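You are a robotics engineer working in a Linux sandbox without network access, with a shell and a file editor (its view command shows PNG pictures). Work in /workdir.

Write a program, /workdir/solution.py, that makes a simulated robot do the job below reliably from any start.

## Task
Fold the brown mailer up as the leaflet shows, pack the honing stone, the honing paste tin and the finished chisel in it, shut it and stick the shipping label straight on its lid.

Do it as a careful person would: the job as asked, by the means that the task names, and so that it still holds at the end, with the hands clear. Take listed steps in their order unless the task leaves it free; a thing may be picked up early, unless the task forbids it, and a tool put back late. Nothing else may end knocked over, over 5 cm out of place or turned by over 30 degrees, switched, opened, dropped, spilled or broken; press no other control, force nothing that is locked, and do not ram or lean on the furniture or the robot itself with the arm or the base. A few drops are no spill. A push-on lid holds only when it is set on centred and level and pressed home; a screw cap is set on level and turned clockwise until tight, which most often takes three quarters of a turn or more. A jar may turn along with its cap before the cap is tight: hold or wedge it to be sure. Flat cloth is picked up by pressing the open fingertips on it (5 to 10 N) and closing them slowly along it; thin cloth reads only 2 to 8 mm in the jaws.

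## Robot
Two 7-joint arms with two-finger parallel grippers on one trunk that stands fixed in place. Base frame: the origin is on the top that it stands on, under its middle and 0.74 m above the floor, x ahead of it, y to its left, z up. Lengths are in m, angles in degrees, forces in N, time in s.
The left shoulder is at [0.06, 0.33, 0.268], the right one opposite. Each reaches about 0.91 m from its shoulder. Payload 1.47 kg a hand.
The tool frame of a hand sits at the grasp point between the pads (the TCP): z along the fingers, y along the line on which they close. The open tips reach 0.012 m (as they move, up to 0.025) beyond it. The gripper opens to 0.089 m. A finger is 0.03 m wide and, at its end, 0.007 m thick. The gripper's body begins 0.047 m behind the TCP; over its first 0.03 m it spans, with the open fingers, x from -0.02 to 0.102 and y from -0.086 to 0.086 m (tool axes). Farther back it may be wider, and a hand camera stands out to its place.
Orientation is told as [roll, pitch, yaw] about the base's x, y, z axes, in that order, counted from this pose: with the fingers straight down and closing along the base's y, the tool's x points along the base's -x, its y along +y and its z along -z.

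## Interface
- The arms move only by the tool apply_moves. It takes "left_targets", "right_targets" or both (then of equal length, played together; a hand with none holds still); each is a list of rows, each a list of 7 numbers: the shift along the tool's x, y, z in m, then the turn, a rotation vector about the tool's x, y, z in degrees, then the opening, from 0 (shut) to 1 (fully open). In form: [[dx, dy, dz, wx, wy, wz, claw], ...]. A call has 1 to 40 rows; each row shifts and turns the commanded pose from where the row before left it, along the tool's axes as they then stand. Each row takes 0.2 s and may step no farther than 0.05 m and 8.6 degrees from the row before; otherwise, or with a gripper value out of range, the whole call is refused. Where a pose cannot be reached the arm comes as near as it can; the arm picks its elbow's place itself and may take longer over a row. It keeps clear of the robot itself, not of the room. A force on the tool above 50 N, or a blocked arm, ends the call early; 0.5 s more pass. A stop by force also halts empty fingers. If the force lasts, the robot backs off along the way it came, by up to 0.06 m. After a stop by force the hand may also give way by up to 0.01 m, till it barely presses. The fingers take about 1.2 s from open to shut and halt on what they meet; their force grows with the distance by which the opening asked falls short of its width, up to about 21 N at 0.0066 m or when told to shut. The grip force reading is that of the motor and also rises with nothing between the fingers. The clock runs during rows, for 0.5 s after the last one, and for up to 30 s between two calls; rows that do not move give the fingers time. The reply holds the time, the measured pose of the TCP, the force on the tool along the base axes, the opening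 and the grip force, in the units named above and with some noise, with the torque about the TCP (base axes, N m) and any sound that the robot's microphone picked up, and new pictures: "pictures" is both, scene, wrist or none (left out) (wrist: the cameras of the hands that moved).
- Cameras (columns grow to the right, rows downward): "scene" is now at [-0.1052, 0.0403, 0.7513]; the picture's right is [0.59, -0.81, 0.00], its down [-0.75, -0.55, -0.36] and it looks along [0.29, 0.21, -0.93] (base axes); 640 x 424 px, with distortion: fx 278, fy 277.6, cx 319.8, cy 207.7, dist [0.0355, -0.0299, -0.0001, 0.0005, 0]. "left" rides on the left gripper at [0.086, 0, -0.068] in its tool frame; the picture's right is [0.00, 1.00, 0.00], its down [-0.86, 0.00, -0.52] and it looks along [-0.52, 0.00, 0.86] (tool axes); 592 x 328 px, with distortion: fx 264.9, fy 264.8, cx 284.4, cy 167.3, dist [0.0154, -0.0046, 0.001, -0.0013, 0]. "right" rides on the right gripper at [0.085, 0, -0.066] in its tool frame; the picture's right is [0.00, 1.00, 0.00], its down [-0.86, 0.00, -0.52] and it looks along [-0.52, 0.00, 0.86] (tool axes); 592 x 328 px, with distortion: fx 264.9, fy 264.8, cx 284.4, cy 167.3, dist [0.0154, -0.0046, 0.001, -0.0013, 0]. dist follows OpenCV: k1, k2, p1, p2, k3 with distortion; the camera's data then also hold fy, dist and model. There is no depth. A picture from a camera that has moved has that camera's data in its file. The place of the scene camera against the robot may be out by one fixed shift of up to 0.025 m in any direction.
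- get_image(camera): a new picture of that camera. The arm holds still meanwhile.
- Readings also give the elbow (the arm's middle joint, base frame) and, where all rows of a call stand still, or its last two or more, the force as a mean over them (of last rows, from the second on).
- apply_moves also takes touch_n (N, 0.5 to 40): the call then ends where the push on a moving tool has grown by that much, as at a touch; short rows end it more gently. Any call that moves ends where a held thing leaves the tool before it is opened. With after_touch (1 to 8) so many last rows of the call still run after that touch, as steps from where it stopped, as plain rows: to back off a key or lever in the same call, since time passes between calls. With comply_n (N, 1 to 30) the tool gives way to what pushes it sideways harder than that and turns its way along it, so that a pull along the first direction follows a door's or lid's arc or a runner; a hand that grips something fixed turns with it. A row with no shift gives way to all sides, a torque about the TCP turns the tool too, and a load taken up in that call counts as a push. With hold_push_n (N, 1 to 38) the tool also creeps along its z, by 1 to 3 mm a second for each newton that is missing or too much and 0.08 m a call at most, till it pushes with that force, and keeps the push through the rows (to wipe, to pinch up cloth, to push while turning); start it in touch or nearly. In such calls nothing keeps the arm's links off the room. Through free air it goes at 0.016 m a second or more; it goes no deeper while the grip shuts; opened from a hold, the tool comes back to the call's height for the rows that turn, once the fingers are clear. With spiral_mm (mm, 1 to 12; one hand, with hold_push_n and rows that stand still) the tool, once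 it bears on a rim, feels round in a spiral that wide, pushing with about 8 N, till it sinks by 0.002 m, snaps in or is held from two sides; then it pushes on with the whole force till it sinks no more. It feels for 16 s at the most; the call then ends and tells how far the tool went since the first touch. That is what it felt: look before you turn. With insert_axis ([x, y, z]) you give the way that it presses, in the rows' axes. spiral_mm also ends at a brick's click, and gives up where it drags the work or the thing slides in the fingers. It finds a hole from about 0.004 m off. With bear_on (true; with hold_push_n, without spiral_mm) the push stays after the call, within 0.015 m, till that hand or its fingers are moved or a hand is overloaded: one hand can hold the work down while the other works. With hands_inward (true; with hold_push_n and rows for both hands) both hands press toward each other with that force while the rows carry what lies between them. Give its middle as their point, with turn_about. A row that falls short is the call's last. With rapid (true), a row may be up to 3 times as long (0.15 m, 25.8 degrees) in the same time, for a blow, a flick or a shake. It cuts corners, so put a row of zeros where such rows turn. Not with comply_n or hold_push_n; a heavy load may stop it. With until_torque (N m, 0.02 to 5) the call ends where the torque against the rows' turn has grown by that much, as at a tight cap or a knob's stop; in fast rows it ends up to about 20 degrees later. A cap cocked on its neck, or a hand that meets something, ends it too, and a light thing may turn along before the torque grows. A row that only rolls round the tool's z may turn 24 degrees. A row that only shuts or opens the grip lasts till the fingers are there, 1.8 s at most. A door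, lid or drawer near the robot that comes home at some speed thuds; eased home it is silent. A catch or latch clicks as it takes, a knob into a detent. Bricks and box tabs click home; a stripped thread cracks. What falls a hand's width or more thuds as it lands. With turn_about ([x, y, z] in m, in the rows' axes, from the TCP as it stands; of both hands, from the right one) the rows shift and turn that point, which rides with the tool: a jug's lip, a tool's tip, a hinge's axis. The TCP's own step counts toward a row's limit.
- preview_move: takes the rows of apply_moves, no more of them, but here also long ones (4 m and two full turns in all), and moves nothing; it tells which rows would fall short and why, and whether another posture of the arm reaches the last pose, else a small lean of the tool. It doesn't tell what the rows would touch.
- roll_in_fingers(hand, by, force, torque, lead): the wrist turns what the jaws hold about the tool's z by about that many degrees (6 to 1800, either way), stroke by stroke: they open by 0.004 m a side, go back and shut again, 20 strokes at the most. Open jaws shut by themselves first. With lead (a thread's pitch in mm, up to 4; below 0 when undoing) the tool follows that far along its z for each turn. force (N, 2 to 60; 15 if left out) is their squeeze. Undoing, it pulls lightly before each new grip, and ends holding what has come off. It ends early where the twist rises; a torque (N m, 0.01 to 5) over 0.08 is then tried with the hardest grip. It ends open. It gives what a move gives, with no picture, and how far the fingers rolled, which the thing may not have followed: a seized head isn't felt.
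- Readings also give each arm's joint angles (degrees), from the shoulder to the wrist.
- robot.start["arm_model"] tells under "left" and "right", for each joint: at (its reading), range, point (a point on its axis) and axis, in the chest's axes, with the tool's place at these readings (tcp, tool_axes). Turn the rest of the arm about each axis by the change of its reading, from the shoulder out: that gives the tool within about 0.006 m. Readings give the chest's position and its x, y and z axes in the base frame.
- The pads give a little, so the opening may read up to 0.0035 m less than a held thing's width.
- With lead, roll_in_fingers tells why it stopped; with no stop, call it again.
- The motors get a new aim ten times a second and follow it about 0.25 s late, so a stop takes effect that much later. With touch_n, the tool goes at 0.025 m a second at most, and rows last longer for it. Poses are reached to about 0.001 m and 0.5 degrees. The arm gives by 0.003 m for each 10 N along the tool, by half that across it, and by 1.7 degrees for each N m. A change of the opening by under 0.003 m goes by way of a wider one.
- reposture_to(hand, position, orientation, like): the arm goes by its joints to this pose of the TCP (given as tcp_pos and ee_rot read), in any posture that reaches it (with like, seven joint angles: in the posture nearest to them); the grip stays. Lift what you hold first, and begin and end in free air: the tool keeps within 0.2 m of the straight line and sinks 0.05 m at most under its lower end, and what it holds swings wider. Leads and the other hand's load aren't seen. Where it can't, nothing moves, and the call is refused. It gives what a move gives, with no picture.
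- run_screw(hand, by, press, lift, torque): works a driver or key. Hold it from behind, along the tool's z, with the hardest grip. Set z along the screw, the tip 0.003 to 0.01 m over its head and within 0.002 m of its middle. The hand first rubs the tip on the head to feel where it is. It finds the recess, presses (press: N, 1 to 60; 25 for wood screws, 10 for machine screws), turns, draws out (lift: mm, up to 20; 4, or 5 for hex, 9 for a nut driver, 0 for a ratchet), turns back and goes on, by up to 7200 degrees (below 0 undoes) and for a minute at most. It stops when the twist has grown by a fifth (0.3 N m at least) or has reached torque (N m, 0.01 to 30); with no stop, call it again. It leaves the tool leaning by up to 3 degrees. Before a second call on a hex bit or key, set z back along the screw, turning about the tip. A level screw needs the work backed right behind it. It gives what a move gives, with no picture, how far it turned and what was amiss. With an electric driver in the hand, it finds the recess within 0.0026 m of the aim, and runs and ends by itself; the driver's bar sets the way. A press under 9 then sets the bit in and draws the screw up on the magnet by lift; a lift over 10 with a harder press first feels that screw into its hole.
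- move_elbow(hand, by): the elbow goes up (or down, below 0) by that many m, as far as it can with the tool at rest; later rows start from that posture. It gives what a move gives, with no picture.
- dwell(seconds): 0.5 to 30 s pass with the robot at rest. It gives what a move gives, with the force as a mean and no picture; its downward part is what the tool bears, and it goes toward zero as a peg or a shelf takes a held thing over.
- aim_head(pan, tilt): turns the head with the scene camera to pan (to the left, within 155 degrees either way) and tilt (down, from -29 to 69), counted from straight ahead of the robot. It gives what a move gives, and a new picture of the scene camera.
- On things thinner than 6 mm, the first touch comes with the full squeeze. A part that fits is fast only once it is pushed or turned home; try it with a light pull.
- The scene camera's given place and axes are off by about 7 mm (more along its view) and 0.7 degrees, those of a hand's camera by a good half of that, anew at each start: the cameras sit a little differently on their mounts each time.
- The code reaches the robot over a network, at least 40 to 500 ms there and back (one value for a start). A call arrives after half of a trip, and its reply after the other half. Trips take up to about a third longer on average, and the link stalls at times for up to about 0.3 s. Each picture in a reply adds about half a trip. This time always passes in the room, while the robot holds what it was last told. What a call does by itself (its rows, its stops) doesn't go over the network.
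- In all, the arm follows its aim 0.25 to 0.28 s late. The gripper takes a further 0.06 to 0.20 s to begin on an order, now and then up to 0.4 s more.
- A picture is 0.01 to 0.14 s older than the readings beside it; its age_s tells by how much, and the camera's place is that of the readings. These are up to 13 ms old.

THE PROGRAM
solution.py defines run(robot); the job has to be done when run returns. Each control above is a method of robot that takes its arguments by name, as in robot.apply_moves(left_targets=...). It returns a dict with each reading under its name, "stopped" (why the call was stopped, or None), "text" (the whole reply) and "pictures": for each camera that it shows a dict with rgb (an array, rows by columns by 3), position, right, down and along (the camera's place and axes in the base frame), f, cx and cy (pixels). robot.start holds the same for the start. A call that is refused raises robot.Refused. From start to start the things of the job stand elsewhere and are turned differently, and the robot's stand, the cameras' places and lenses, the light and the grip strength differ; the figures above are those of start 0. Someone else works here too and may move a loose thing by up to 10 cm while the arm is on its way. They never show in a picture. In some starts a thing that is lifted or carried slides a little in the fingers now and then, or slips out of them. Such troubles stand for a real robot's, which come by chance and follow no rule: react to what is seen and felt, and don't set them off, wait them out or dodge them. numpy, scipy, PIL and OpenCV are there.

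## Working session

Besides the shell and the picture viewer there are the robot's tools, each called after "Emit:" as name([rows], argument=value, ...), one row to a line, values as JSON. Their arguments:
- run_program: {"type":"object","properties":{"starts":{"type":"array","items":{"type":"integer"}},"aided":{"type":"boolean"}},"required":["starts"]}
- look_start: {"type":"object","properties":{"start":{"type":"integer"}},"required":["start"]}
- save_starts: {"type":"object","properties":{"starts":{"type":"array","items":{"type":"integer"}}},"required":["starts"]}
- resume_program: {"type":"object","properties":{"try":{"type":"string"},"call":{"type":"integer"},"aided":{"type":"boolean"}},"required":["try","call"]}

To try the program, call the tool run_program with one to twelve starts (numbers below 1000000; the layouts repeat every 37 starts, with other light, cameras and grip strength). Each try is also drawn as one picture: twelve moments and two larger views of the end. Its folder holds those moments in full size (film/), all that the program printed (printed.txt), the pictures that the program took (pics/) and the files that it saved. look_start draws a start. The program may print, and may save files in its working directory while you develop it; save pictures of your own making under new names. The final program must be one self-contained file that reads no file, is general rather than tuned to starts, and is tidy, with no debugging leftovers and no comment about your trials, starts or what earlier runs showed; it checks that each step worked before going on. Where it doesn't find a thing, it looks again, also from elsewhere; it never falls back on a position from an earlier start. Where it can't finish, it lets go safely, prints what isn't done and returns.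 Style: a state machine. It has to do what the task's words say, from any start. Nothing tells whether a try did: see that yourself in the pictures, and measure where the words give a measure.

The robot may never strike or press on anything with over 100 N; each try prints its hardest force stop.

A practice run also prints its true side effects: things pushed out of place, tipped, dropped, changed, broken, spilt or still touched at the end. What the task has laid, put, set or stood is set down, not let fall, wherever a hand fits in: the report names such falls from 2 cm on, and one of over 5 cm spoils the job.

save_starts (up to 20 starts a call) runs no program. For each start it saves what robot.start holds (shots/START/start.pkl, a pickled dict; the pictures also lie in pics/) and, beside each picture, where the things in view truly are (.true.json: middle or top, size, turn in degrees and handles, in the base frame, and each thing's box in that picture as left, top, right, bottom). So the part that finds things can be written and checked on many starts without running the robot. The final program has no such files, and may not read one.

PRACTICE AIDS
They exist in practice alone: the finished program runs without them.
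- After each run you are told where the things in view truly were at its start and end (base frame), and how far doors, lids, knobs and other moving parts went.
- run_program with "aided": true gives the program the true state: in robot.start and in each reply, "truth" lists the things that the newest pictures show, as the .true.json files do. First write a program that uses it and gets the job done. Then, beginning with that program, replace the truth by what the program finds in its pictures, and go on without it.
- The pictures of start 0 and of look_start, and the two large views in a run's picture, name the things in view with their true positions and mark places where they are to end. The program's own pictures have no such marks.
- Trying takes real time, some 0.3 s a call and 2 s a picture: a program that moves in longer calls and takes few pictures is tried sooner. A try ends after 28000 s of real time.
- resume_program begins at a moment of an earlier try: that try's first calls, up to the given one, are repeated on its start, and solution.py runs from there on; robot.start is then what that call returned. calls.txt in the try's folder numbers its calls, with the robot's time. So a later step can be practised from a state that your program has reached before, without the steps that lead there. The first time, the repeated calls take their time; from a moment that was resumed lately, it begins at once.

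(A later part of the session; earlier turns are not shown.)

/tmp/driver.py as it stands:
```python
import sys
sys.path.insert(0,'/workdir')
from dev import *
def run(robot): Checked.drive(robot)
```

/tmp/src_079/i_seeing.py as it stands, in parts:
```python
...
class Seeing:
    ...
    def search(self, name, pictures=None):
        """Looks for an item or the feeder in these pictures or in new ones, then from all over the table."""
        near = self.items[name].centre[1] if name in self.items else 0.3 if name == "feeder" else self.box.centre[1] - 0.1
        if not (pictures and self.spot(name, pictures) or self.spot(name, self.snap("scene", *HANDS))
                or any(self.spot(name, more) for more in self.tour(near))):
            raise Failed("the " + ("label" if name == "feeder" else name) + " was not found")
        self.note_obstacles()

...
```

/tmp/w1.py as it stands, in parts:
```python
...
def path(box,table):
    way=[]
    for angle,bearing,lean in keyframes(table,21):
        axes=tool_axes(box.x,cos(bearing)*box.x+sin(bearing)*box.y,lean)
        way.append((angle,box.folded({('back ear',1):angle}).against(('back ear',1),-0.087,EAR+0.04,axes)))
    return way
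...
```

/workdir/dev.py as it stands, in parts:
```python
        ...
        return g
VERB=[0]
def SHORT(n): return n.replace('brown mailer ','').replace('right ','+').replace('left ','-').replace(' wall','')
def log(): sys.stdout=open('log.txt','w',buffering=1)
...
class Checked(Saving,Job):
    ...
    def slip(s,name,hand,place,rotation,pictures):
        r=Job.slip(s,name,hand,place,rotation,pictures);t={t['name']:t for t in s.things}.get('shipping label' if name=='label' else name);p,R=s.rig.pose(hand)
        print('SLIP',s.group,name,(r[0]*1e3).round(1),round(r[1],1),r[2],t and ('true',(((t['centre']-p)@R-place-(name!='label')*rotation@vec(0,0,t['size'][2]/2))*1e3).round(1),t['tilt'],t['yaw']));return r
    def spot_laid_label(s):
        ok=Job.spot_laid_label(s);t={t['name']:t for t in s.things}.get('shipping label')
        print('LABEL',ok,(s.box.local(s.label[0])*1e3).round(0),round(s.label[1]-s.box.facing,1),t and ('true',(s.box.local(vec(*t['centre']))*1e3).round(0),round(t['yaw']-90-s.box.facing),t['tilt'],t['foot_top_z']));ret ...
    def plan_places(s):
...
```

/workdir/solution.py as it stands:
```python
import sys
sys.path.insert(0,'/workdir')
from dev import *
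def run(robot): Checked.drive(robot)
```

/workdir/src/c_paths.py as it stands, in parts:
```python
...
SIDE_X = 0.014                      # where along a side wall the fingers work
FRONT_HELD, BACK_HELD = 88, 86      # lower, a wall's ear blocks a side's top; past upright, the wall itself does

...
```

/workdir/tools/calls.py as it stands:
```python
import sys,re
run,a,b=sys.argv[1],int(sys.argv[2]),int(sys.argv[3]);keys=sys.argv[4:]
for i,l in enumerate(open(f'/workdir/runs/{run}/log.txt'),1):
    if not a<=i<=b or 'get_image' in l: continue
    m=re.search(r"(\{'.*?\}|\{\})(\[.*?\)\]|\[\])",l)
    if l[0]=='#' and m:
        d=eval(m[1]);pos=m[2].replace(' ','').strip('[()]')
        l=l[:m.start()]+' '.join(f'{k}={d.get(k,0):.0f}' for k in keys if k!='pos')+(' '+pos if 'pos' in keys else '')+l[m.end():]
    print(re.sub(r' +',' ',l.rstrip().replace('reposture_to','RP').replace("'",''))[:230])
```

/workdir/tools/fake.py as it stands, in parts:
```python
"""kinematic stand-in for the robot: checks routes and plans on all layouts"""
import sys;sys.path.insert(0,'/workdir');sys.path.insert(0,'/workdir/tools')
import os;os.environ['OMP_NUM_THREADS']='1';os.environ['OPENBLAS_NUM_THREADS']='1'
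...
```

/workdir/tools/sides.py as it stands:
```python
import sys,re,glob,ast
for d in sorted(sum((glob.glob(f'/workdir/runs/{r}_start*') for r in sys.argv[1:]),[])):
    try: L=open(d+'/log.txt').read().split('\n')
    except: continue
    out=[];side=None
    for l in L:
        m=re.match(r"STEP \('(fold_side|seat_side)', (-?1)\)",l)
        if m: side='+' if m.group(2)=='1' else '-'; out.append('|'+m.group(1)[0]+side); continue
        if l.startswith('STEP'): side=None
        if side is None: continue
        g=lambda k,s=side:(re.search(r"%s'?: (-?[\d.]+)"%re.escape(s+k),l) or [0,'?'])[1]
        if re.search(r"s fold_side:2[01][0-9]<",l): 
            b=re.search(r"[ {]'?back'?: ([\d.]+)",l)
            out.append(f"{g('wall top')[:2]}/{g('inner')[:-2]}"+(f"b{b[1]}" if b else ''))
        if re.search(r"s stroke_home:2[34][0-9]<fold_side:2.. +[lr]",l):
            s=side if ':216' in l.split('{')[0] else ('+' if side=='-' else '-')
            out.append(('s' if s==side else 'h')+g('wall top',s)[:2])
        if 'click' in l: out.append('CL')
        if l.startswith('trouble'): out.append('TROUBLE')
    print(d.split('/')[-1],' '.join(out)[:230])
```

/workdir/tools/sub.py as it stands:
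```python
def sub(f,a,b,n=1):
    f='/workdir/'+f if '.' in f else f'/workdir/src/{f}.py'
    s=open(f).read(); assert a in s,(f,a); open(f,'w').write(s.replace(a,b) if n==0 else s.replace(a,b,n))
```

Emit:
resume_program(try="080_start1112", call=108, aided=true)

```text
start 1112: the program ran to its end; ended at 528 s after 194 calls; force stops 0; side effects: none; picture: runs/084_start1112/film.png
truly, at the start (base frame, m): brown mailer middle [0.287, 0.176, 0.002], turned 71.0 degrees; honing stone middle [0.407, -0.16, 0.009], turned -162.0 degrees; brown mailer inside top [0.283, 0.177, 0.003], turned 71.0 degrees; honing paste tin middle [0.166, -0.189, 0.009], turned 15.0 degrees; finished chisel middle [0.121, -0.09, 0.01], turned -174.0 degrees; shipping label middle [0.138, 0.534, 0.075], turned 94.0 degrees; brown mailer left front ear middle [0.329, 0.021, 0.002], turned to -0.0 degrees (shut 90.0, open 0.0); brown mailer right inner wall middle [0.356, 0.373, 0.002], turned to 0.0 degrees (shut 90.0, open 0.0); brown mailer right wall top middle [0.345, 0.341, 0.002], turned to 0.0 degrees (shut 90.0, open 0.0); brown mailer front wall middle [0.374, 0.145, 0.002], turned to 0.0 degrees (shut 90.0, open 0.0); brown mailer right outer wall middle [0.333, 0.308, 0.002], turned to 0.0 degrees (shut 90.0, open 0.0); brown mailer right front ear middle [0.417, 0.27, 0.002], turned to -0.0 degrees (shut 90.0, open 0.0); brown mailer left wall top middle [0.229, 0.011, 0.002], turned to 0.0 degrees (shut 90.0, open 0.0); brown mailer left outer wall middle [0.24, 0.044, 0.002], turned to 0.0 degrees (shut 90.0, open 0.0); brown mailer left inner wall middle [0.217, -0.021, 0.002], turned to 0.0 degrees (shut 90.0, open 0.0); brown mailer right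 back ear middle [0.244, 0.331, 0.002], turned to 0.0 degrees (shut 90.0, open 0.0)
truly, at the end (base frame, m): brown mailer middle [0.391, 0.161, 0.002], turned 90.0 degrees; honing stone middle [0.361, -0.203, 0.009], turned -180.0 degrees; brown mailer inside top [0.387, 0.161, 0.003], turned 90.0 degrees; honing paste tin middle [0.166, -0.189, 0.009], turned 15.0 degrees; finished chisel middle [0.338, 0.495, 0.01], turned 0.0 degrees; shipping label middle [0.138, 0.534, 0.075], turned 94.0 degrees; brown mailer right lid wing middle [0.305, 0.282, 0.122], turned to 0.1 degrees (shut 90.0, open 0.0); brown mailer right wall top middle [0.391, 0.267, 0.065], turned to 82.0 degrees (shut 90.0, open 0.0); brown mailer left lid wing middle [0.305, 0.041, 0.122], turned to 1.2 degrees (shut 90.0, open 0.0); brown mailer left wall top middle [0.391, 0.056, 0.065], turned to 82.1 degrees (shut 90.0, open 0.0); brown mailer right front ear middle [0.427, 0.266, 0.033], turned to 89.5 degrees (shut 90.0, open 0.0); brown mailer tuck flap middle [0.276, 0.161, 0.204], turned to -1.3 degrees (shut 90.0, open 0.0); brown mailer right outer wall middle [0.391, 0.27, 0.033], turned to 89.6 degrees (shut 90.0, open 0.0); brown mailer right inner wall middle [0.391, 0.263, 0.034], turned to 97.3 degrees (shut 90.0, open 0.0); brown mailer left outer wall middle [0.391, 0.053, 0.033], turned to 89.6 degrees (shut 90.0, open 0.0); brown mailer left inner wall middle [0.391, 0.06, 0.034], turned to 97.1 degrees (shut 90.0, open 0.0)
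truly, parts that move: brown mailer left front ear turns from 90 (shut) to 0 (open) degrees: -0 at the start, -74.1 to 166 on the way, 89.5 at the end; brown mailer right inner wall turns from 90 (shut) to 0 (open) degrees: 0 at the start, 0 to 107.4 on the way, 97.3 at the end; brown mailer right wall top turns from 90 (shut) to 0 (open) degrees: 0 at the start, 0 to 98.9 on the way, 82 at the end; brown mailer front wall turns from 90 (shut) to 0 (open) degrees: 0 at the start, 0 to 162.7 on the way, 87.2 at the end; brown mailer right outer wall turns from 90 (shut) to 0 (open) degrees: 0 at the start, 0 to 90.4 on the way, 89.6 at the end; brown mailer right front ear turns from 90 (shut) to 0 (open) degrees: -0 at the start, -74.1 to 167.1 on the way, 89.5 at the end; brown mailer left wall top turns from 90 (shut) to 0 (open) degrees: 0 at the start, -0.6 to 97.3 on the way, 82.1 at the end; brown mailer left outer wall turns from 90 (shut) to 0 (open) degrees: 0 at the start, -0.4 to 90.4 on the way, 89.6 at the end
calls 194 cpu 23 not done: folding the mailer up | not done: packing the honing stone | not done: packing the honing paste tin | not done: packing the finished chisel | not done: shutting the lid | not done: sticking the label on
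```

```bash
cd /workdir; d=$(ls -dt runs/* | head -1); echo $d; python tools/calls.py $(basename $d) 0 400 front | sed -E 's/F=\[[^]]*\]//g' | cut -c1-130 | awk '{k=$0; sub(/.*front=/,"",k); sub(/ .*/,"",k); if ($1!="LOOK" && k!=p && k!="0") {print; p=k}}'; sed -i 's/fold_side:20\[47\]</fold_side:2[01][0-9]</; s/stroke_home:236/stroke_home:2[34][0-9]<fold_side:2.. +[lr]/' tools/sides.py; python tools/sides.py $(basename $d | cut -c1-3)
```

```text
runs/084_start1112
RESUMED 080_start1112 108
STEP (crease_front_wall,) after call 108
#1 193s carry:74<bring:102 l[473.7 219.2 52.4]  w=2.7 front=64
#10 203s press:286<hold_down:69 r[392.5 -40. 25. ]  w=0.0 front=65 stopped in row 4 (right hand): touch
#14 210s set_grip:132<let_go:20 l[473.6 219.3 52.5]  w=27.3 r[392.6 -40. 23.8]  w=0.0 front=53
#15 211s withdraw:139<let_go:22 l[500.7 220.9 104. ]  w=27.3 r[392.6 -40. 23.8]  w=0.0 front=47
#22 225s crease_front_wall:112<act:110 l[416.6 70.9 68.2]  w=0.1 r[391.9 -39.5 23.8]  w=0.0 front=138
#23 227s push:281<crease_front_wall:117 l[412.6 70.8 63.1]  w=0.1 r[391.8 -39.5 23.8]  w=0.0 front=144
#24 228s push:281<crease_front_wall:117 l[410.4 70.1 58.1]  w=0.1 r[391.8 -39.5 23.8]  w=0.0 front=148
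#25 230s push:281<crease_front_wall:117 l[407.9 70. 53.7]  w=0.1 r[391.8 -39.5 23.8]  w=0.0 front=153
#26 232s push:281<crease_front_wall:117 l[404. 69.9 45.1]  w=0.1 r[391.9 -39.5 23.8]  w=0.0 front=163
#27 234s crease_front_wall:118<act:110 l[461.8 75.1 52.3]  w=0.1 r[391.9 -39.5 23.8]  w=0.0 front=93
#28 236s withdraw:139<let_go:22 l[463. 72.8 113.5]  w=0.1 r[391.9 -39.5 23.8]  w=0.0 front=91
#35 246s crease_front_wall:123<act:110 l[419. 100.7 75.1]  w=0.1 r[392. -39.5 23.8]  w=0.0 front=88
STEP (raise_back_wall,) after call 148
#44 256s swing:172<travel:163 RP l[227.2 57.5 212.9]  w=0.1 r[392. -39.5 23.8]  w=0.0 front=88
STEP (fold_ears, 1) after call 169
#65 295s swing:172<travel:163 RP r[449.3 106.4 131.2]  w=0.0 front=88
STEP (fold_ears, -1) after call 193
#86 336s set_grip:132<let_go:20 r[447.2 120.4 50.9]  w=35.8 front=88
STEP (fold_side, 1) after call 222
#115 388s set_grip:132<let_go:20 l[445.2 200.6 49.1]  w=35.9 front=88
STEP (fold_side, -1) after call 268
#161 470s swing:172<travel:163 RP r[485.9 1.7 306.7]  w=29.0 front=88
#176 502s fold_side:211<act:110 r[406.3 55.8 37.7]  w=9.5 front=87
not done: folding the mailer up
084_start1112 |f+ ?/b85.6 7./6b85.8 8./7b85.5 98/56 72/107b85.7 h? h? CL h? |f- ?/b85.2 7./6b85.2 7./6 97/59 70/109 h82 CL h82 h82
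```

```bash
cd /workdir; cat > /tmp/t4.py <<'EOF'
import sys,re,glob
import numpy as np
R=[]
for d in sorted(sum((glob.glob(f'/workdir/runs/{r}_start*') for r in sys.argv[1:]),[])):
    L=open(d+'/log.txt').read().split('\n');b=None;on=0;got={}
    for l in L:
        m=re.search(r"[ {]'back': ([\d.]+)",l)
        if m and l[0]=='#': b=float(m[1])
        if 'bend_lid_back' in l and 'a' not in got: got['a']=b
        if l.startswith('LOOK') and "o': " in l and 'a' in got and 'b' not in got: got['b']=b
    if len(got)==2: R.append((got['a'],got['b']))
R=np.array(R);print(np.sort(R[:,0]),np.sort(R[:,1]),R.mean(0),R.std(0))
EOF
python /tmp/t4.py 075 080; python /tmp/t4.py 071 074
```

```text
[83.4 83.6 84.2 84.5 84.8 85.2 85.2 85.3 85.6 85.7 85.7 85.8 85.8 86.
 86.  86.7 86.8 86.9 87.  87.  87.4 87.5 88.4 88.8] [84.3 84.4 85.  85.1 85.2 85.2 85.5 85.5 85.5 85.7 85.7 86.1 86.1 86.1
 86.5 86.5 87.  87.  87.1 87.3 87.6 87.7 88.3 88.9] [85.97083333 86.22083333] [1.34427154 1.17046257]
[82.3 83.2 83.4 83.4 83.5 83.5 83.5 83.7 83.8 83.8 83.9 83.9 84.  84.2
 84.4 84.8 84.9 85.3 85.5] [72.1 81.9 83.3 83.6 83.6 83.7 83.7 83.8 83.8 83.8 84.  84.1 84.1 84.2
 84.4 84.9 85.  85.3 85.7] [83.94736842 83.42105263] [0.75139759 2.78503122]
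```

```bash
cd /workdir; cat > /tmp/ed.py <<'EOF'
import sys; sys.path.insert(0,'/workdir/tools')
from sub import sub
sub('c_paths','FRONT_HELD, BACK_HELD = 88, 86      #','FRONT_HELD, BACK_HELD = 88, 86.5    #')
sub('dev.py',""".round(1),t['tilt'],t['yaw']));return r
""",""".round(1),t['tilt'],t['yaw']))
        if name=='label' and FORCE and not getattr(s,'forced',0): s.forced=1;return r[0],5,True
        return r
""")
sub('dev.py','VERB=[0]\n','VERB=[0];FORCE=True\n')
EOF
python /tmp/ed.py; rm -f resume.json; cp /tmp/driver.py solution.py; timeout 500 python tools/fake.py -q 22 24 21 2>&1 | tail -8 | cut -c1-250
```

```text
GRIP finished chisel left 0.29
GRIP finished chisel right 0.1
    ok 22 781s robot, 18s cpu, swings 110 []
view 21 left -25
view 21 left 100
GRIP finished chisel left 11.59
GRIP finished chisel right 0.1
    ok 21 762s robot, 20s cpu, swings 107 []
```

Emit:
run_program(starts=[2242,2248,2254,2256,2223,2227,2230,2236,2239,2245,2246,2247], aided=true)

```text
start 2242: the program ran to its end; ended at 831 s after 584 calls; force stops 0; side effects: none; picture: runs/085_start2242/film.png
truly, at the start (base frame, m): brown mailer middle [0.233, 0.156, 0.002], turned 73.0 degrees; honing stone middle [0.136, -0.147, 0.009], turned 33.0 degrees; brown mailer inside top [0.229, 0.157, 0.003], turned 73.0 degrees; honing paste tin middle [0.241, -0.151, 0.009], turned -179.0 degrees; finished chisel middle [0.225, -0.288, 0.01], turned 86.0 degrees; shipping label middle [0.077, 0.533, 0.075], turned 68.0 degrees; brown mailer right front ear middle [0.36, 0.256, 0.002], turned to -0.0 degrees (shut 90.0, open 0.0); brown mailer right inner wall middle [0.295, 0.356, 0.002], turned to 0.0 degrees (shut 90.0, open 0.0); brown mailer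 right wall top middle [0.285, 0.323, 0.002], turned to 0.0 degrees (shut 90.0, open 0.0); brown mailer right outer wall middle [0.274, 0.29, 0.002], turned to 0.0 degrees (shut 90.0, open 0.0); brown mailer left front ear middle [0.282, 0.002, 0.002], turned to -0.0 degrees (shut 90.0, open 0.0); brown mailer front wall middle [0.322, 0.129, 0.002], turned to 0.0 degrees (shut 90.0, open 0.0); brown mailer right back ear middle [0.184, 0.309, 0.002], turned to 0.0 degrees (shut 90.0, open 0.0); brown mailer left wall top middle [0.182, -0.011, 0.002], turned to 0.0 degrees (shut 90.0, open 0.0); brown mailer left outer wall middle [0.192, 0.022, 0.002], turned to 0.0 degrees (shut 90.0, open 0.0); brown mailer left inner wall middle [0.172, -0.044, 0.002], turned to 0.0 degrees (shut 90.0, open 0.0)
truly, at the end (base frame, m): shipping label middle [0.308, 0.189, 0.064], turned 91.0 degrees; brown mailer left wall top middle [0.313, 0.058, 0.065], turned to 85.1 degrees (shut 90.0, open 0.0); brown mailer right wall top middle [0.31, 0.268, 0.065], turned to 84.7 degrees (shut 90.0, open 0.0); brown mailer right front ear middle [0.346, 0.268, 0.033], turned to 89.5 degrees (shut 90.0, open 0.0); brown mailer left front ear middle [0.348, 0.058, 0.033], turned to 89.5 degrees (shut 90.0, open 0.0); brown mailer left lid wing middle [0.306, 0.065, 0.039], turned to 89.1 degrees (shut 90.0, open 0.0); brown mailer right lid wing middle [0.304, 0.26, 0.039], turned to 89.1 degrees (shut 90.0, open 0.0); brown mailer left outer wall middle [0.313, 0.054, 0.033], turned to 89.5 degrees (shut 90.0, open 0.0); brown mailer right outer wall middle [0.31, 0.271, 0.033], turned to 89.6 degrees (shut 90.0, open 0.0); brown mailer right inner wall middle [0.31, 0.264, 0.034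], turned to 94.6 degrees (shut 90.0, open 0.0); brown mailer left inner wall middle [0.313, 0.061, 0.034], turned to 94.2 degrees (shut 90.0, open 0.0); brown mailer lid middle [0.305, 0.163, 0.062], turned to 96.4 degrees (shut 90.0, open 0.0); brown mailer front wall middle [0.374, 0.164, 0.033], turned to 87.5 degrees (shut 90.0, open 0.0); brown mailer tuck flap middle [0.367, 0.164, 0.032], turned to 82.6 degrees (shut 90.0, open 0.0); brown mailer back wall middle [0.248, 0.162, 0.033], turned to 85.8 degrees (shut 90.0, open 0.0)
truly, parts that move: brown mailer right front ear turns from 90 (shut) to 0 (open) degrees: -0 at the start, -58.2 to 166 on the way, 89.5 at the end; brown mailer right inner wall turns from 90 (shut) to 0 (open) degrees: 0 at the start, 0 to 108.4 on the way, 94.6 at the end; brown mailer right wall top turns from 90 (shut) to 0 (open) degrees: 0 at the start, -0.1 to 99.1 on the way, 84.7 at the end; brown mailer right outer wall turns from 90 (shut) to 0 (open) degrees: 0 at the start, -0.4 to 90.4 on the way, 89.6 at the end; brown mailer left front ear turns from 90 (shut) to 0 (open) degrees: -0 at the start, -58.2 to 166 on the way, 89.5 at the end; brown mailer front wall turns from 90 (shut) to 0 (open) degrees: 0 at the start, 0 to 158.8 on the way, 87.5 at the end; brown mailer right back ear turns from 90 (shut) to 0 (open) degrees: 0 at the start, -1 to 165.7 on the way, 89.5 at the end; brown mailer left wall top turns from 90 (shut) to 0 (open) degrees: 0 at the start, -0.6 to 99 on the way, 85.1 at the end
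calls 584 cpu 71

start 2248: the program ran to its end; ended at 862 s after 594 calls; force stops 0; side effects: none; picture: runs/085_start2248/film.png
truly, at the start (base frame, m): brown mailer middle [0.231, 0.133, 0.002], turned 77.0 degrees; honing stone middle [0.227, -0.298, 0.009], turned 166.0 degrees; brown mailer inside top [0.227, 0.134, 0.003], turned 77.0 degrees; honing paste tin middle [0.231, -0.175, 0.009], turned 32.0 degrees; finished chisel middle [0.117, -0.179, 0.01], turned -128.0 degrees; shipping label middle [0.285, 0.556, 0.075], turned 102.0 degrees; brown mailer left front ear middle [0.29, -0.017, 0.002], turned to -0.0 degrees (shut 90.0, open 0.0); brown mailer right front ear middle [0.35, 0.241, 0.002], turned to -0.0 degrees (shut 90.0, open 0.0); brown mailer right wall top middle [0.27, 0.303, 0.002], turned to 0.0 degrees (shut 90.0, open 0.0); brown mailer right inner wall middle [0.278, 0.337, 0.002], turned to 0.0 degrees (shut 90.0, open 0.0); brown mailer right outer wall middle [0.262, 0.269, 0.002], turned to 0.0 degrees (shut 90.0, open 0.0); brown mailer front wall middle [0.321, 0.112, 0.002], turned to 0.0 degrees (shut 90.0, open 0.0); brown mailer right back ear middle [0.171, 0.283, 0.002], turned to 0.0 degrees (shut 90.0, open 0.0); brown mailer left outer wall middle [0.199, -0.004, 0.002], turned to 0.0 degrees (shut 90.0, open 0.0); brown mailer left wall top middle [0.191, -0.038, 0.002], turned to 0.0 degrees (shut 90.0, open 0.0); brown mailer left inner wall middle [0.183, -0.071, 0.002], turned to 0.0 degrees (shut 90.0, open 0.0)
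truly, at the end (base frame, m): shipping label middle [0.317, 0.186, 0.064], turned 91.0 degrees; brown mailer left wall top middle [0.32, 0.058, 0.065], turned to 85.6 degrees (shut 90.0, open 0.0); brown mailer right wall top middle [0.317, 0.268, 0.065], turned to 85.2 degrees (shut 90.0, open 0.0); brown mailer right front ear middle [0.353, 0.269, 0.033], turned to 89.5 degrees (shut 90.0, open 0.0); brown mailer left front ear middle [0.355, 0.058, 0.033], turned to 89.5 degrees (shut 90.0, open 0.0); brown mailer left lid wing middle [0.314, 0.066, 0.039], turned to 89.1 degrees (shut 90.0, open 0.0); brown mailer right lid wing middle [0.312, 0.26, 0.039], turned to 89.1 degrees (shut 90.0, open 0.0); brown mailer left outer wall middle [0.32, 0.054, 0.033], turned to 89.5 degrees (shut 90.0, open 0.0); brown mailer right outer wall middle [0.317, 0.272, 0.033], turned to 89.5 degrees (shut 90.0, open 0.0); brown mailer left inner wall middle [0.32, 0.062, 0.034], turned to 93.7 degrees (shut 90.0, open 0.0); brown mailer right inner wall middle [0.317, 0.264, 0.034], turned to 94.1 degrees (shut 90.0, open 0.0); brown mailer lid middle [0.313, 0.163, 0.062], turned to 96.0 degrees (shut 90.0, open 0.0); brown mailer front wall middle [0.381, 0.164, 0.033], turned to 87.3 degrees (shut 90.0, open 0.0); brown mailer tuck flap middle [0.375, 0.164, 0.032], turned to 83.0 degrees (shut 90.0, open 0.0); brown mailer back wall middle [0.255, 0.162, 0.033], turned to 86.2 degrees (shut 90.0, open 0.0); label feeder middle [0.253, 0.55, 0.038], turned 102.0 degrees
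truly, parts that move: brown mailer left front ear turns from 90 (shut) to 0 (open) degrees: -0 at the start, -63.4 to 166.6 on the way, 89.5 at the end; brown mailer right front ear turns from 90 (shut) to 0 (open) degrees: -0 at the start, -63.4 to 164.7 on the way, 89.5 at the end; brown mailer right wall top turns from 90 (shut) to 0 (open) degrees: 0 at the start, 0 to 99 on the way, 85.2 at the end; brown mailer right inner wall turns from 90 (shut) to 0 (open) degrees: 0 at the start, 0 to 107 on the way, 94.1 at the end; brown mailer right outer wall turns from 90 (shut) to 0 (open) degrees: 0 at the start, 0 to 90.4 on the way, 89.5 at the end; brown mailer front wall turns from 90 (shut) to 0 (open) degrees: 0 at the start, 0 to 160.3 on the way, 87.3 at the end; brown mailer right back ear turns from 90 (shut) to 0 (open) degrees: 0 at the start, -1 to 164.3 on the way, 89.5 at the end; brown mailer left outer wall turns from 90 (shut) to 0 (open) degrees: 0 at the start, -0.4 to 90.4 on the way, 89.5 at the end
calls 594 cpu 78

start 2254: the program ran to its end; ended at 800 s after 571 calls; force stops 0; side effects: none; picture: runs/085_start2254/film.png
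truly, at the start (base frame, m): brown mailer middle [0.226, 0.204, 0.002], turned 120.0 degrees; honing stone middle [0.162, -0.24, 0.009], turned 73.0 degrees; brown mailer inside top [0.223, 0.202, 0.003], turned 120.0 degrees; honing paste tin middle [0.344, -0.244, 0.009], turned 174.0 degrees; finished chisel middle [0.163, -0.151, 0.01], turned 177.0 degrees; brown mailer left inner wall middle [0.33, 0.023, 0.002], turned to 0.0 degrees (shut 90.0, open 0.0); brown mailer left front ear middle [0.372, 0.135, 0.002], turned to -0.0 degrees (shut 90.0, open 0.0); brown mailer left wall top middle [0.313, 0.052, 0.002], turned to 0.0 degrees (shut 90.0, open 0.0); brown mailer left outer wall middle [0.296, 0.083, 0.002], turned to 0.0 degrees (shut 90.0, open 0.0); brown mailer front wall middle [0.307, 0.25, 0.002], turned to 0.0 degrees (shut 90.0, open 0.0); brown mailer left back ear middle [0.212, 0.044, 0.002], turned to 0.0 degrees (shut 90.0, open 0.0); brown mailer right outer wall middle [0.157, 0.326, 0.002], turned to 0.0 degrees (shut 90.0, open 0.0)
truly, at the end (base frame, m): shipping label middle [0.36, 0.188, 0.064], turned 91.0 degrees; brown mailer left wall top middle [0.364, 0.057, 0.065], turned to 82.3 degrees (shut 90.0, open 0.0); brown mailer right wall top middle [0.362, 0.267, 0.065], turned to 85.0 degrees (shut 90.0, open 0.0); brown mailer right front ear middle [0.397, 0.268, 0.033], turned to 89.5 degrees (shut 90.0, open 0.0); brown mailer left lid wing middle [0.358, 0.065, 0.039], turned to 89.1 degrees (shut 90.0, open 0.0); brown mailer right lid wing middle [0.355, 0.259, 0.039], turned to 89.1 degrees (shut 90.0, open 0.0); brown mailer left outer wall middle [0.364, 0.054, 0.033], turned to 89.6 degrees (shut 90.0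, open 0.0); brown mailer right outer wall middle [0.362, 0.271, 0.033], turned to 89.5 degrees (shut 90.0, open 0.0); brown mailer left inner wall middle [0.364, 0.061, 0.034], turned to 97.0 degrees (shut 90.0, open 0.0); brown mailer right inner wall middle [0.362, 0.264, 0.034], turned to 94.3 degrees (shut 90.0, open 0.0); brown mailer lid middle [0.356, 0.162, 0.062], turned to 96.4 degrees (shut 90.0, open 0.0); brown mailer front wall middle [0.426, 0.163, 0.033], turned to 87.2 degrees (shut 90.0, open 0.0); brown mailer tuck flap middle [0.419, 0.163, 0.032], turned to 82.5 degrees (shut 90.0, open 0.0); brown mailer back wall middle [0.299, 0.161, 0.033], turned to 85.7 degrees (shut 90.0, open 0.0)
truly, parts that move: brown mailer left inner wall turns from 90 (shut) to 0 (open) degrees: 0 at the start, 0 to 109.3 on the way, 97 at the end; brown mailer left front ear turns from 90 (shut) to 0 (open) degrees: -0 at the start, -59.7 to 165.6 on the way, 89.5 at the end; brown mailer left wall top turns from 90 (shut) to 0 (open) degrees: 0 at the start, -0.6 to 94.9 on the way, 82.3 at the end; brown mailer left outer wall turns from 90 (shut) to 0 (open) degrees: 0 at the start, -0.7 to 90.4 on the way, 89.6 at the end; brown mailer front wall turns from 90 (shut) to 0 (open) degrees: 0 at the start, 0 to 159.5 on the way, 87.2 at the end; brown mailer left back ear turns from 90 (shut) to 0 (open) degrees: 0 at the start, -3.3 to 169.1 on the way, 89.5 at the end; brown mailer right outer wall turns from 90 (shut) to 0 (open) degrees: 0 at the start, 0 to 90.4 on the way, 89.5 at the end; brown mailer right front ear turns from 90 (shut) to 0 (open) degrees: -0 at the start, -59.7 to 164.3 on the way, 89.5 at the end
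calls 571 cpu 70

start 2256: the program ran to its end; ended at 845 s after 579 calls; force stops 0; side effects: none; picture: runs/085_start2256/film.png
truly, at the start (base frame, m): brown mailer middle [0.25, 0.219, 0.002], turned 98.0 degrees; honing stone middle [0.126, -0.239, 0.009], turned -173.0 degrees; brown mailer inside top [0.246, 0.219, 0.003], turned 98.0 degrees; honing paste tin middle [0.272, -0.244, 0.009], turned -44.0 degrees; finished chisel middle [0.223, -0.117, 0.01], turned 161.0 degrees; shipping label middle [0.079, 0.496, 0.075], turned 51.0 degrees; brown mailer left front ear middle [0.36, 0.102, 0.002], turned to -0.0 degrees (shut 90.0, open 0.0); brown mailer left inner wall middle [0.281, 0.012, 0.002], turned to 0.0 degrees (shut 90.0, open 0.0); brown mailer front wall middle [0.342, 0.233, 0.002], turned to 0.0 degrees (shut 90.0, open 0.0); brown mailer right front ear middle [0.321, 0.364, 0.002], turned to -0.0 degrees (shut 90.0, open 0.0); brown mailer left wall top middle [0.276, 0.046, 0.002], turned to 0.0 degrees (shut 90.0, open 0.0); brown mailer right outer wall middle [0.229, 0.358, 0.002], turned to 0.0 degrees (shut 90.0, open 0.0); brown mailer left outer wall middle [0.271, 0.081, 0.002], turned to 0.0 degrees (shut 90.0, open 0.0); brown mailer right wall top middle [0.224, 0.392, 0.002], turned to 0.0 degrees (shut 90.0, open 0.0); brown mailer right inner wall middle [0.219, 0.426, 0.002], turned to 0.0 degrees (shut 90.0, open 0.0); brown mailer right back ear middle [0.14, 0.337, 0.002], turned to 0.0 degrees (shut 90.0, open 0.0)
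truly, at the end (base frame, m): shipping label middle [0.365, 0.148, 0.064], turned 90.0 degrees; brown mailer left wall top middle [0.368, 0.015, 0.065], turned to 82.8 degrees (shut 90.0, open 0.0); brown mailer right wall top middle [0.368, 0.225, 0.065], turned to 84.0 degrees (shut 90.0, open 0.0); brown mailer right front ear middle [0.404, 0.225, 0.033], turned to 89.5 degrees (shut 90.0, open 0.0); brown mailer left front ear middle [0.404, 0.015, 0.033], turned to 89.5 degrees (shut 90.0, open 0.0); brown mailer right lid wing middle [0.363, 0.217, 0.039], turned to 89.1 degrees (shut 90.0, open 0.0); brown mailer left lid wing middle [0.363, 0.023, 0.039], turned to 89.1 degrees (shut 90.0, open 0.0); brown mailer left outer wall middle [0.368, 0.011, 0.033], turned to 89.6 degrees (shut 90.0, open 0.0); brown mailer right outer wall middle [0.368, 0.229, 0.033], turned to 89.6 degrees (shut 90.0, open 0.0); brown mailer left inner wall middle [0.368, 0.019, 0.034], turned to 96.5 degrees (shut 90.0, open 0.0); brown mailer right inner wall middle [0.368, 0.221, 0.034], turned to 95.3 degrees (shut 90.0, open 0.0); brown mailer lid middle [0.363, 0.12, 0.062], turned to 95.8 degrees (shut 90.0, open 0.0); brown mailer front wall middle [0.431, 0.12, 0.033], turned to 87.3 degrees (shut 90.0, open 0.0); brown mailer tuck flap middle [0.425, 0.12, 0.032], turned to 83.2 degrees (shut 90.0, open 0.0); brown mailer back wall middle [0.305, 0.12, 0.033], turned to 86.4 degrees (shut 90.0, open 0.0)
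truly, parts that move: brown mailer left front ear turns from 90 (shut) to 0 (open) degrees: -0 at the start, -67.6 to 165.4 on the way, 89.5 at the end; brown mailer left inner wall turns from 90 (shut) to 0 (open) degrees: 0 at the start, 0 to 108.7 on the way, 96.5 at the end; brown mailer front wall turns from 90 (shut) to 0 (open) degrees: 0 at the start, 0 to 161.6 on the way, 87.3 at the end; brown mailer right front ear turns from 90 (shut) to 0 (open) degrees: -0 at the start, -67.6 to 164 on the way, 89.5 at the end; brown mailer left wall top turns from 90 (shut) to 0 (open) degrees: 0 at the start, -0.6 to 93.2 on the way, 82.8 at the end; brown mailer right outer wall turns from 90 (shut) to 0 (open) degrees: 0 at the start, 0 to 90.4 on the way, 89.6 at the end; brown mailer left outer wall turns from 90 (shut) to 0 (open) degrees: 0 at the start, -0.7 to 90.4 on the way, 89.6 at the end; brown mailer right wall top turns from 90 (shut) to 0 (open) degrees: 0 at the start, 0 to 92.8 on the way, 84 at the end
calls 579 cpu 71

start 2223: the program ran to its end; ended at 807 s after 561 calls; force stops 0; side effects: none; picture: runs/085_start2223/film.png
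truly, at the start (base frame, m): brown mailer middle [0.298, 0.2, 0.002], turned 95.0 degrees; honing stone middle [0.33, -0.101, 0.009], turned -177.0 degrees; brown mailer inside top [0.294, 0.2, 0.003], turned 95.0 degrees; honing paste tin middle [0.323, -0.171, 0.009], turned 98.0 degrees; finished chisel middle [0.429, -0.107, 0.01], turned 90.0 degrees; shipping label middle [0.198, 0.573, 0.075], turned 125.0 degrees; brown mailer right front ear middle [0.377, 0.34, 0.002], turned to -0.0 degrees (shut 90.0, open 0.0); brown mailer left inner wall middle [0.318, -0.008, 0.002], turned to 0.0 degrees (shut 90.0, open 0.0); brown mailer left wall top middle [0.315, 0.026, 0.002], turned to 0.0 degrees (shut 90.0, open 0.0); brown mailer left front ear middle [0.402, 0.077, 0.002], turned to -0.0 degrees (shut 90.0, open 0.0); brown mailer left outer wall middle [0.311, 0.061, 0.002], turned to 0.0 degrees (shut 90.0, open 0.0); brown mailer front wall middle [0.391, 0.209, 0.002], turned to 0.0 degrees (shut 90.0, open 0.0); brown mailer right outer wall middle [0.285, 0.339, 0.002], turned to 0.0 degrees (shut 90.0, open 0.0); brown mailer right wall top middle [0.282, 0.374, 0.002], turned to 0.0 degrees (shut 90.0, open 0.0); brown mailer right inner wall middle [0.279, 0.408, 0.002], turned to 0.0 degrees (shut 90.0, open 0.0); brown mailer left back ear middle [0.219, 0.06, 0.002], turned to 0.0 degrees (shut 90.0, open 0.0)
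truly, at the end (base frame, m): shipping label middle [0.396, 0.188, 0.064], turned 93.0 degrees; brown mailer left wall top middle [0.406, 0.058, 0.065], turned to 82.2 degrees (shut 90.0, open 0.0); brown mailer right wall top middle [0.393, 0.268, 0.065], turned to 87.3 degrees (shut 90.0, open 0.0); brown mailer right front ear middle [0.428, 0.27, 0.033], turned to 89.5 degrees (shut 90.0, open 0.0); brown mailer left lid wing middle [0.4, 0.065, 0.039], turned to 89.1 degrees (shut 90.0, open 0.0); brown mailer left outer wall middle [0.406, 0.054, 0.033], turned to 89.6 degrees (shut 90.0, open 0.0); brown mailer left inner wall middle [0.406, 0.061, 0.034], turned to 97.1 degrees (shut 90.0, open 0.0); brown mailer right lid wing middle [0.387, 0.259, 0.039], turned to 89.1 degrees (shut 90.0, open 0.0); brown mailer right outer wall middle [0.392, 0.271, 0.033], turned to 89.5 degrees (shut 90.0, open 0.0); brown mailer right inner wall middle [0.393, 0.264, 0.034], turned to 92.1 degrees (shut 90.0, open 0.0); brown mailer lid middle [0.394, 0.162, 0.062], turned to 96.1 degrees (shut 90.0, open 0.0); brown mailer front wall middle [0.462, 0.167, 0.033], turned to 87.5 degrees (shut 90.0, open 0.0); brown mailer tuck flap middle [0.455, 0.166, 0.032], turned to 82.9 degrees (shut 90.0, open 0.0); brown mailer back wall middle [0.336, 0.158, 0.033], turned to 86.1 degrees (shut 90.0, open 0.0)
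truly, parts that move: brown mailer right front ear turns from 90 (shut) to 0 (open) degrees: -0 at the start, -59.1 to 165.4 on the way, 89.5 at the end; brown mailer left inner wall turns from 90 (shut) to 0 (open) degrees: 0 at the start, 0 to 107.3 on the way, 97.1 at the end; brown mailer left wall top turns from 90 (shut) to 0 (open) degrees: 0 at the start, -0.6 to 99.2 on the way, 82.2 at the end; brown mailer left front ear turns from 90 (shut) to 0 (open) degrees: -0 at the start, -59.1 to 167.6 on the way, 89.5 at the end; brown mailer left outer wall turns from 90 (shut) to 0 (open) degrees: 0 at the start, -0.6 to 90.4 on the way, 89.6 at the end; brown mailer front wall turns from 90 (shut) to 0 (open) degrees: 0 at the start, 0 to 159.2 on the way, 87.5 at the end; brown mailer right outer wall turns from 90 (shut) to 0 (open) degrees: 0 at the start, 0 to 90.4 on the way, 89.5 at the end; brown mailer right wall top turns from 90 (shut) to 0 (open) degrees: 0 at the start, 0 to 99.2 on the way, 87.3 at the end
calls 561 cpu 65

start 2227: the program ran to its end; ended at 964 s after 551 calls; force stops 0; side effects: none; picture: runs/085_start2227/film.png
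truly, at the start (base frame, m): brown mailer middle [0.294, 0.174, 0.002], turned 77.0 degrees; honing stone middle [0.323, -0.214, 0.009], turned 35.0 degrees; brown mailer inside top [0.29, 0.175, 0.003], turned 77.0 degrees; honing paste tin middle [0.111, -0.108, 0.009], turned -160.0 degrees; finished chisel middle [0.354, -0.066, 0.01], turned -153.0 degrees; brown mailer left front ear middle [0.353, 0.024, 0.002], turned to -0.0 degrees (shut 90.0, open 0.0); brown mailer left inner wall middle [0.246, -0.03, 0.002], turned to 0.0 degrees (shut 90.0, open 0.0); brown mailer left wall top middle [0.254, 0.004, 0.002], turned to 0.0 degrees (shut 90.0, open 0.0); brown mailer left outer wall middle [0.262, 0.038, 0.002], turned to 0.0 degrees (shut 90.0, open 0.0); brown mailer right inner wall middle [0.341, 0.378, 0.002], turned to 0.0 degrees (shut 90.0, open 0.0); brown mailer right wall top middle [0.333, 0.344, 0.002], turned to 0.0 degrees (shut 90.0, open 0.0); brown mailer right front ear middle [0.413, 0.282, 0.002], turned to -0.0 degrees (shut 90.0, open 0.0); brown mailer right outer wall middle [0.325, 0.311, 0.002], turned to 0.0 degrees (shut 90.0, open 0.0); brown mailer front wall middle [0.384, 0.153, 0.002], turned to 0.0 degrees (shut 90.0, open 0.0); brown mailer left back ear middle [0.174, 0.066, 0.002], turned to 0.0 degrees (shut 90.0, open 0.0); brown mailer right back ear middle [0.234, 0.324, 0.002], turned to 0.0 degrees (shut 90.0, open 0.0)
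truly, at the end (base frame, m): shipping label middle [0.39, 0.19, 0.064], turned 93.0 degrees; brown mailer left wall top middle [0.401, 0.059, 0.065], turned to 84.9 degrees (shut 90.0, open 0.0); brown mailer right wall top middle [0.388, 0.269, 0.065], turned to 87.0 degrees (shut 90.0, open 0.0); brown mailer left front ear middle [0.437, 0.061, 0.033], turned to 89.5 degrees (shut 90.0, open 0.0); brown mailer right front ear middle [0.423, 0.271, 0.033], turned to 89.5 degrees (shut 90.0, open 0.0); brown mailer left lid wing middle [0.396, 0.067, 0.039], turned to 89.1 degrees (shut 90.0, open 0.0); brown mailer left outer wall middle [0.401, 0.056, 0.033], turned to 89.6 degrees (shut 90.0, open 0.0); brown mailer left inner wall middle [0.401, 0.063, 0.034], turned to 94.5 degrees (shut 90.0, open 0.0); brown mailer right lid wing middle [0.384, 0.261, 0.039], turned to 89.1 degrees (shut 90.0, open 0.0); brown mailer right outer wall middle [0.388, 0.272, 0.033], turned to 89.5 degrees (shut 90.0, open 0.0); brown mailer right inner wall middle [0.388, 0.265, 0.034], turned to 92.3 degrees (shut 90.0, open 0.0); brown mailer lid middle [0.39, 0.164, 0.062], turned to 95.3 degrees (shut 90.0, open 0.0); brown mailer front wall middle [0.457, 0.168, 0.033], turned to 87.3 degrees (shut 90.0, open 0.0); brown mailer tuck flap middle [0.451, 0.168, 0.032], turned to 83.8 degrees (shut 90.0, open 0.0); brown mailer back wall middle [0.331, 0.16, 0.033], turned to 86.9 degrees (shut 90.0, open 0.0)
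truly, parts that move: brown mailer left front ear turns from 90 (shut) to 0 (open) degrees: -0 at the start, -73.8 to 166.1 on the way, 89.5 at the end; brown mailer left inner wall turns from 90 (shut) to 0 (open) degrees: 0 at the start, 0 to 108.6 on the way, 94.5 at the end; brown mailer left wall top turns from 90 (shut) to 0 (open) degrees: 0 at the start, -0.6 to 99.3 on the way, 84.9 at the end; brown mailer left outer wall turns from 90 (shut) to 0 (open) degrees: 0 at the start, -0.6 to 90.4 on the way, 89.6 at the end; brown mailer right inner wall turns from 90 (shut) to 0 (open) degrees: 0 at the start, 0 to 107.8 on the way, 92.3 at the end; brown mailer right wall top turns from 90 (shut) to 0 (open) degrees: 0 at the start, 0 to 99.3 on the way, 87 at the end; brown mailer right front ear turns from 90 (shut) to 0 (open) degrees: -0 at the start, -73.8 to 164.7 on the way, 89.5 at the end; brown mailer right outer wall turns from 90 (shut) to 0 (open) degrees: 0 at the start, 0 to 90.4 on the way, 89.5 at the end
calls 551 cpu 70

start 2230: the program ran to its end; ended at 961 s after 556 calls; force stops 0; side effects: none; picture: runs/085_start2230/film.png
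truly, at the start (base frame, m): brown mailer middle [0.243, 0.021, 0.002], turned 116.0 degrees; honing stone middle [0.327, -0.312, 0.009], turned -96.0 degrees; brown mailer inside top [0.239, 0.019, 0.003], turned 116.0 degrees; honing paste tin middle [0.269, -0.463, 0.009], turned 149.0 degrees; finished chisel middle [0.404, -0.328, 0.01], turned 83.0 degrees; shipping label middle [0.311, 0.383, 0.075], turned 70.0 degrees; maple dowel middle [0.237, -0.822, 0.033], turned 90.0 degrees; maple dowel middle [0.237, -0.864, 0.033], turned 90.0 degrees; maple dowel middle [0.237, -0.906, 0.033], turned 90.0 degrees; dowel rack middle [0.237, -0.885, 0.011], turned 90.0 degrees; brown mailer left front ear middle [0.383, -0.058, 0.002], turned to -0.0 degrees (shut 90.0, open 0.0); brown mailer front wall middle [0.326, 0.062, 0.002], turned to 0.0 degrees (shut 90.0, open 0.0); maple dowel middle [0.237, -0.948, 0.033], turned 90.0 degrees; brown mailer left outer wall middle [0.304, -0.105, 0.002], turned to 0.0 degrees (shut 90.0, open 0.0); brown mailer left wall top middle [0.319, -0.136, 0.002], turned to 0.0 degrees (shut 90.0, open 0.0); brown mailer left inner wall middle [0.334, -0.167, 0.002], turned to 0.0 degrees (shut 90.0, open 0.0)
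truly, at the end (base frame, m): shipping label middle [0.391, 0.029, 0.064], turned 91.0 degrees; brown mailer left wall top middle [0.399, -0.101, 0.065], turned to 83.1 degrees (shut 90.0, open 0.0); brown mailer right wall top middle [0.391, 0.11, 0.065], turned to 87.3 degrees (shut 90.0, open 0.0); brown mailer right front ear middle [0.426, 0.111, 0.033], turned to 89.5 degrees (shut 90.0, open 0.0); brown mailer left lid wing middle [0.394, -0.093, 0.039], turned to 89.1 degrees (shut 90.0, open 0.0); brown mailer left outer wall middle [0.399, -0.104, 0.033], turned to 89.6 degrees (shut 90.0, open 0.0); brown mailer left inner wall middle [0.399, -0.097, 0.034], turned to 96.2 degrees (shut 90.0, open 0.0); brown mailer right lid wing middle [0.386, 0.102, 0.039], turned to 89.1 degrees (shut 90.0, open 0.0); brown mailer right outer wall middle [0.391, 0.113, 0.033], turned to 89.5 degrees (shut 90.0, open 0.0); brown mailer right inner wall middle [0.391, 0.106, 0.034], turned to 92.1 degrees (shut 90.0, open 0.0); brown mailer lid middle [0.39, 0.004, 0.062], turned to 95.2 degrees (shut 90.0, open 0.0); brown mailer front wall middle [0.458, 0.007, 0.033], turned to 87.4 degrees (shut 90.0, open 0.0); brown mailer tuck flap middle [0.451, 0.007, 0.032], turned to 83.9 degrees (shut 90.0, open 0.0); brown mailer back wall middle [0.332, 0.002, 0.033], turned to 87.0 degrees (shut 90.0, open 0.0); label feeder middle [0.28, 0.395, 0.038], turned 70.0 degrees
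truly, parts that move: brown mailer left front ear turns from 90 (shut) to 0 (open) degrees: -0 at the start, -74.7 to 164.7 on the way, 89.5 at the end; brown mailer front wall turns from 90 (shut) to 0 (open) degrees: 0 at the start, 0 to 162.8 on the way, 87.4 at the end; brown mailer left outer wall turns from 90 (shut) to 0 (open) degrees: 0 at the start, 0 to 90.4 on the way, 89.6 at the end; brown mailer left wall top turns from 90 (shut) to 0 (open) degrees: 0 at the start, -0.6 to 95.9 on the way, 83.1 at the end; brown mailer left inner wall turns from 90 (shut) to 0 (open) degrees: 0 at the start, 0 to 108.5 on the way, 96.2 at the end; brown mailer right front ear turns from 90 (shut) to 0 (open) degrees: -0 at the start, -74.7 to 168 on the way, 89.5 at the end; brown mailer left back ear turns from 90 (shut) to 0 (open) degrees: 0 at the start, -4 to 170.9 on the way, 89.5 at the end; brown mailer back wall turns from 90 (shut) to 0 (open) degrees: -0 at the start, -0 to 138.7 on the way, 87 at the end
calls 556 cpu 67

start 2236: the program ran to its end; ended at 837 s after 542 calls; force stops 0; side effects: none; picture: runs/085_start2236/film.png
truly, at the start (base frame, m): brown mailer middle [0.249, -0.149, 0.002], turned 86.0 degrees; honing stone middle [0.156, -0.584, 0.009], turned 15.0 degrees; brown mailer inside top [0.245, -0.149, 0.003], turned 86.0 degrees; honing paste tin middle [0.318, -0.548, 0.009], turned 5.0 degrees; finished chisel middle [0.296, -0.443, 0.01], turned 173.0 degrees; shipping label middle [0.115, 0.171, 0.075], turned 118.0 degrees; brown mailer right front ear middle [0.35, -0.024, 0.002], turned to -0.0 degrees (shut 90.0, open 0.0); maple dowel middle [0.187, -0.972, 0.033], turned 90.0 degrees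; brown mailer front wall middle [0.341, -0.156, 0.002], turned to 0.0 degrees (shut 90.0, open 0.0); brown mailer right outer wall middle [0.259, -0.009, 0.002], turned to 0.0 degrees (shut 90.0, open 0.0); brown mailer right wall top middle [0.262, 0.026, 0.002], turned to 0.0 degrees (shut 90.0, open 0.0); brown mailer right inner wall middle [0.265, 0.06, 0.002], turned to 0.0 degrees (shut 90.0, open 0.0); maple dowel middle [0.187, -1.014, 0.033], turned 90.0 degrees; dowel rack middle [0.187, -1.035, 0.011], turned 90.0 degrees; maple dowel middle [0.187, -1.056, 0.033], turned 90.0 degrees; brown mailer left front ear middle [0.33, -0.288, 0.002], turned to -0.0 degrees (shut 90.0, open 0.0)
truly, at the end (base frame, m): brown mailer middle [0.337, -0.042, 0.002], turned 109.0 degrees; shipping label middle [0.326, -0.019, 0.064], turned 108.0 degrees; brown mailer left wall top middle [0.371, -0.142, 0.065], turned to 83.7 degrees (shut 90.0, open 0.0); brown mailer right wall top middle [0.303, 0.058, 0.065], turned to 86.7 degrees (shut 90.0, open 0.0); brown mailer left lid wing middle [0.364, -0.136, 0.039], turned to 89.1 degrees (shut 90.0, open 0.0); brown mailer left outer wall middle [0.372, -0.145, 0.033], turned to 89.6 degrees (shut 90.0, open 0.0); brown mailer left inner wall middle [0.369, -0.138, 0.034], turned to 95.6 degrees (shut 90.0, open 0.0); brown mailer right front ear middle [0.336, 0.069, 0.033], turned to 89.5 degrees (shut 90.0, open 0.0); brown mailer right lid wing middle [0.301, 0.049, 0.039], turned to 89.1 degrees (shut 90.0, open 0.0); brown mailer front wall middle [0.396, -0.022, 0.033], turned to 87.7 degrees (shut 90.0, open 0.0); brown mailer lid middle [0.332, -0.044, 0.062], turned to 95.1 degrees (shut 90.0, open 0.0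); brown mailer right inner wall middle [0.304, 0.054, 0.034], turned to 92.6 degrees (shut 90.0, open 0.0); brown mailer right outer wall middle [0.302, 0.061, 0.033], turned to 89.5 degrees (shut 90.0, open 0.0); brown mailer tuck flap middle [0.391, -0.024, 0.032], turned to 84.0 degrees (shut 90.0, open 0.0); brown mailer back wall middle [0.277, -0.062, 0.033], turned to 87.1 degrees (shut 90.0, open 0.0)
truly, parts that move: brown mailer right front ear turns from 90 (shut) to 0 (open) degrees: -0 at the start, -60.5 to 164.3 on the way, 89.5 at the end; brown mailer front wall turns from 90 (shut) to 0 (open) degrees: 0 at the start, 0 to 159.4 on the way, 87.7 at the end; brown mailer right outer wall turns from 90 (shut) to 0 (open) degrees: 0 at the start, -0.1 to 90.4 on the way, 89.5 at the end; brown mailer right wall top turns from 90 (shut) to 0 (open) degrees: 0 at the start, -0.7 to 99.2 on the way, 86.7 at the end; brown mailer right inner wall turns from 90 (shut) to 0 (open) degrees: 0 at the start, 0 to 108.9 on the way, 92.6 at the end; brown mailer left front ear turns from 90 (shut) to 0 (open) degrees: -0 at the start, -60.5 to 165.8 on the way, 89.5 at the end; brown mailer right back ear turns from 90 (shut) to 0 (open) degrees: 0 at the start, -3.7 to 164.9 on the way, 89.5 at the end; brown mailer left inner wall turns from 90 (shut) to 0 (open) degrees: 0 at the start, 0 to 106.1 on the way, 95.6 at the end
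calls 542 cpu 70

start 2239: the program ran to its end; ended at 966 s after 612 calls; force stops 0; side effects: none; picture: runs/085_start2239/film.png
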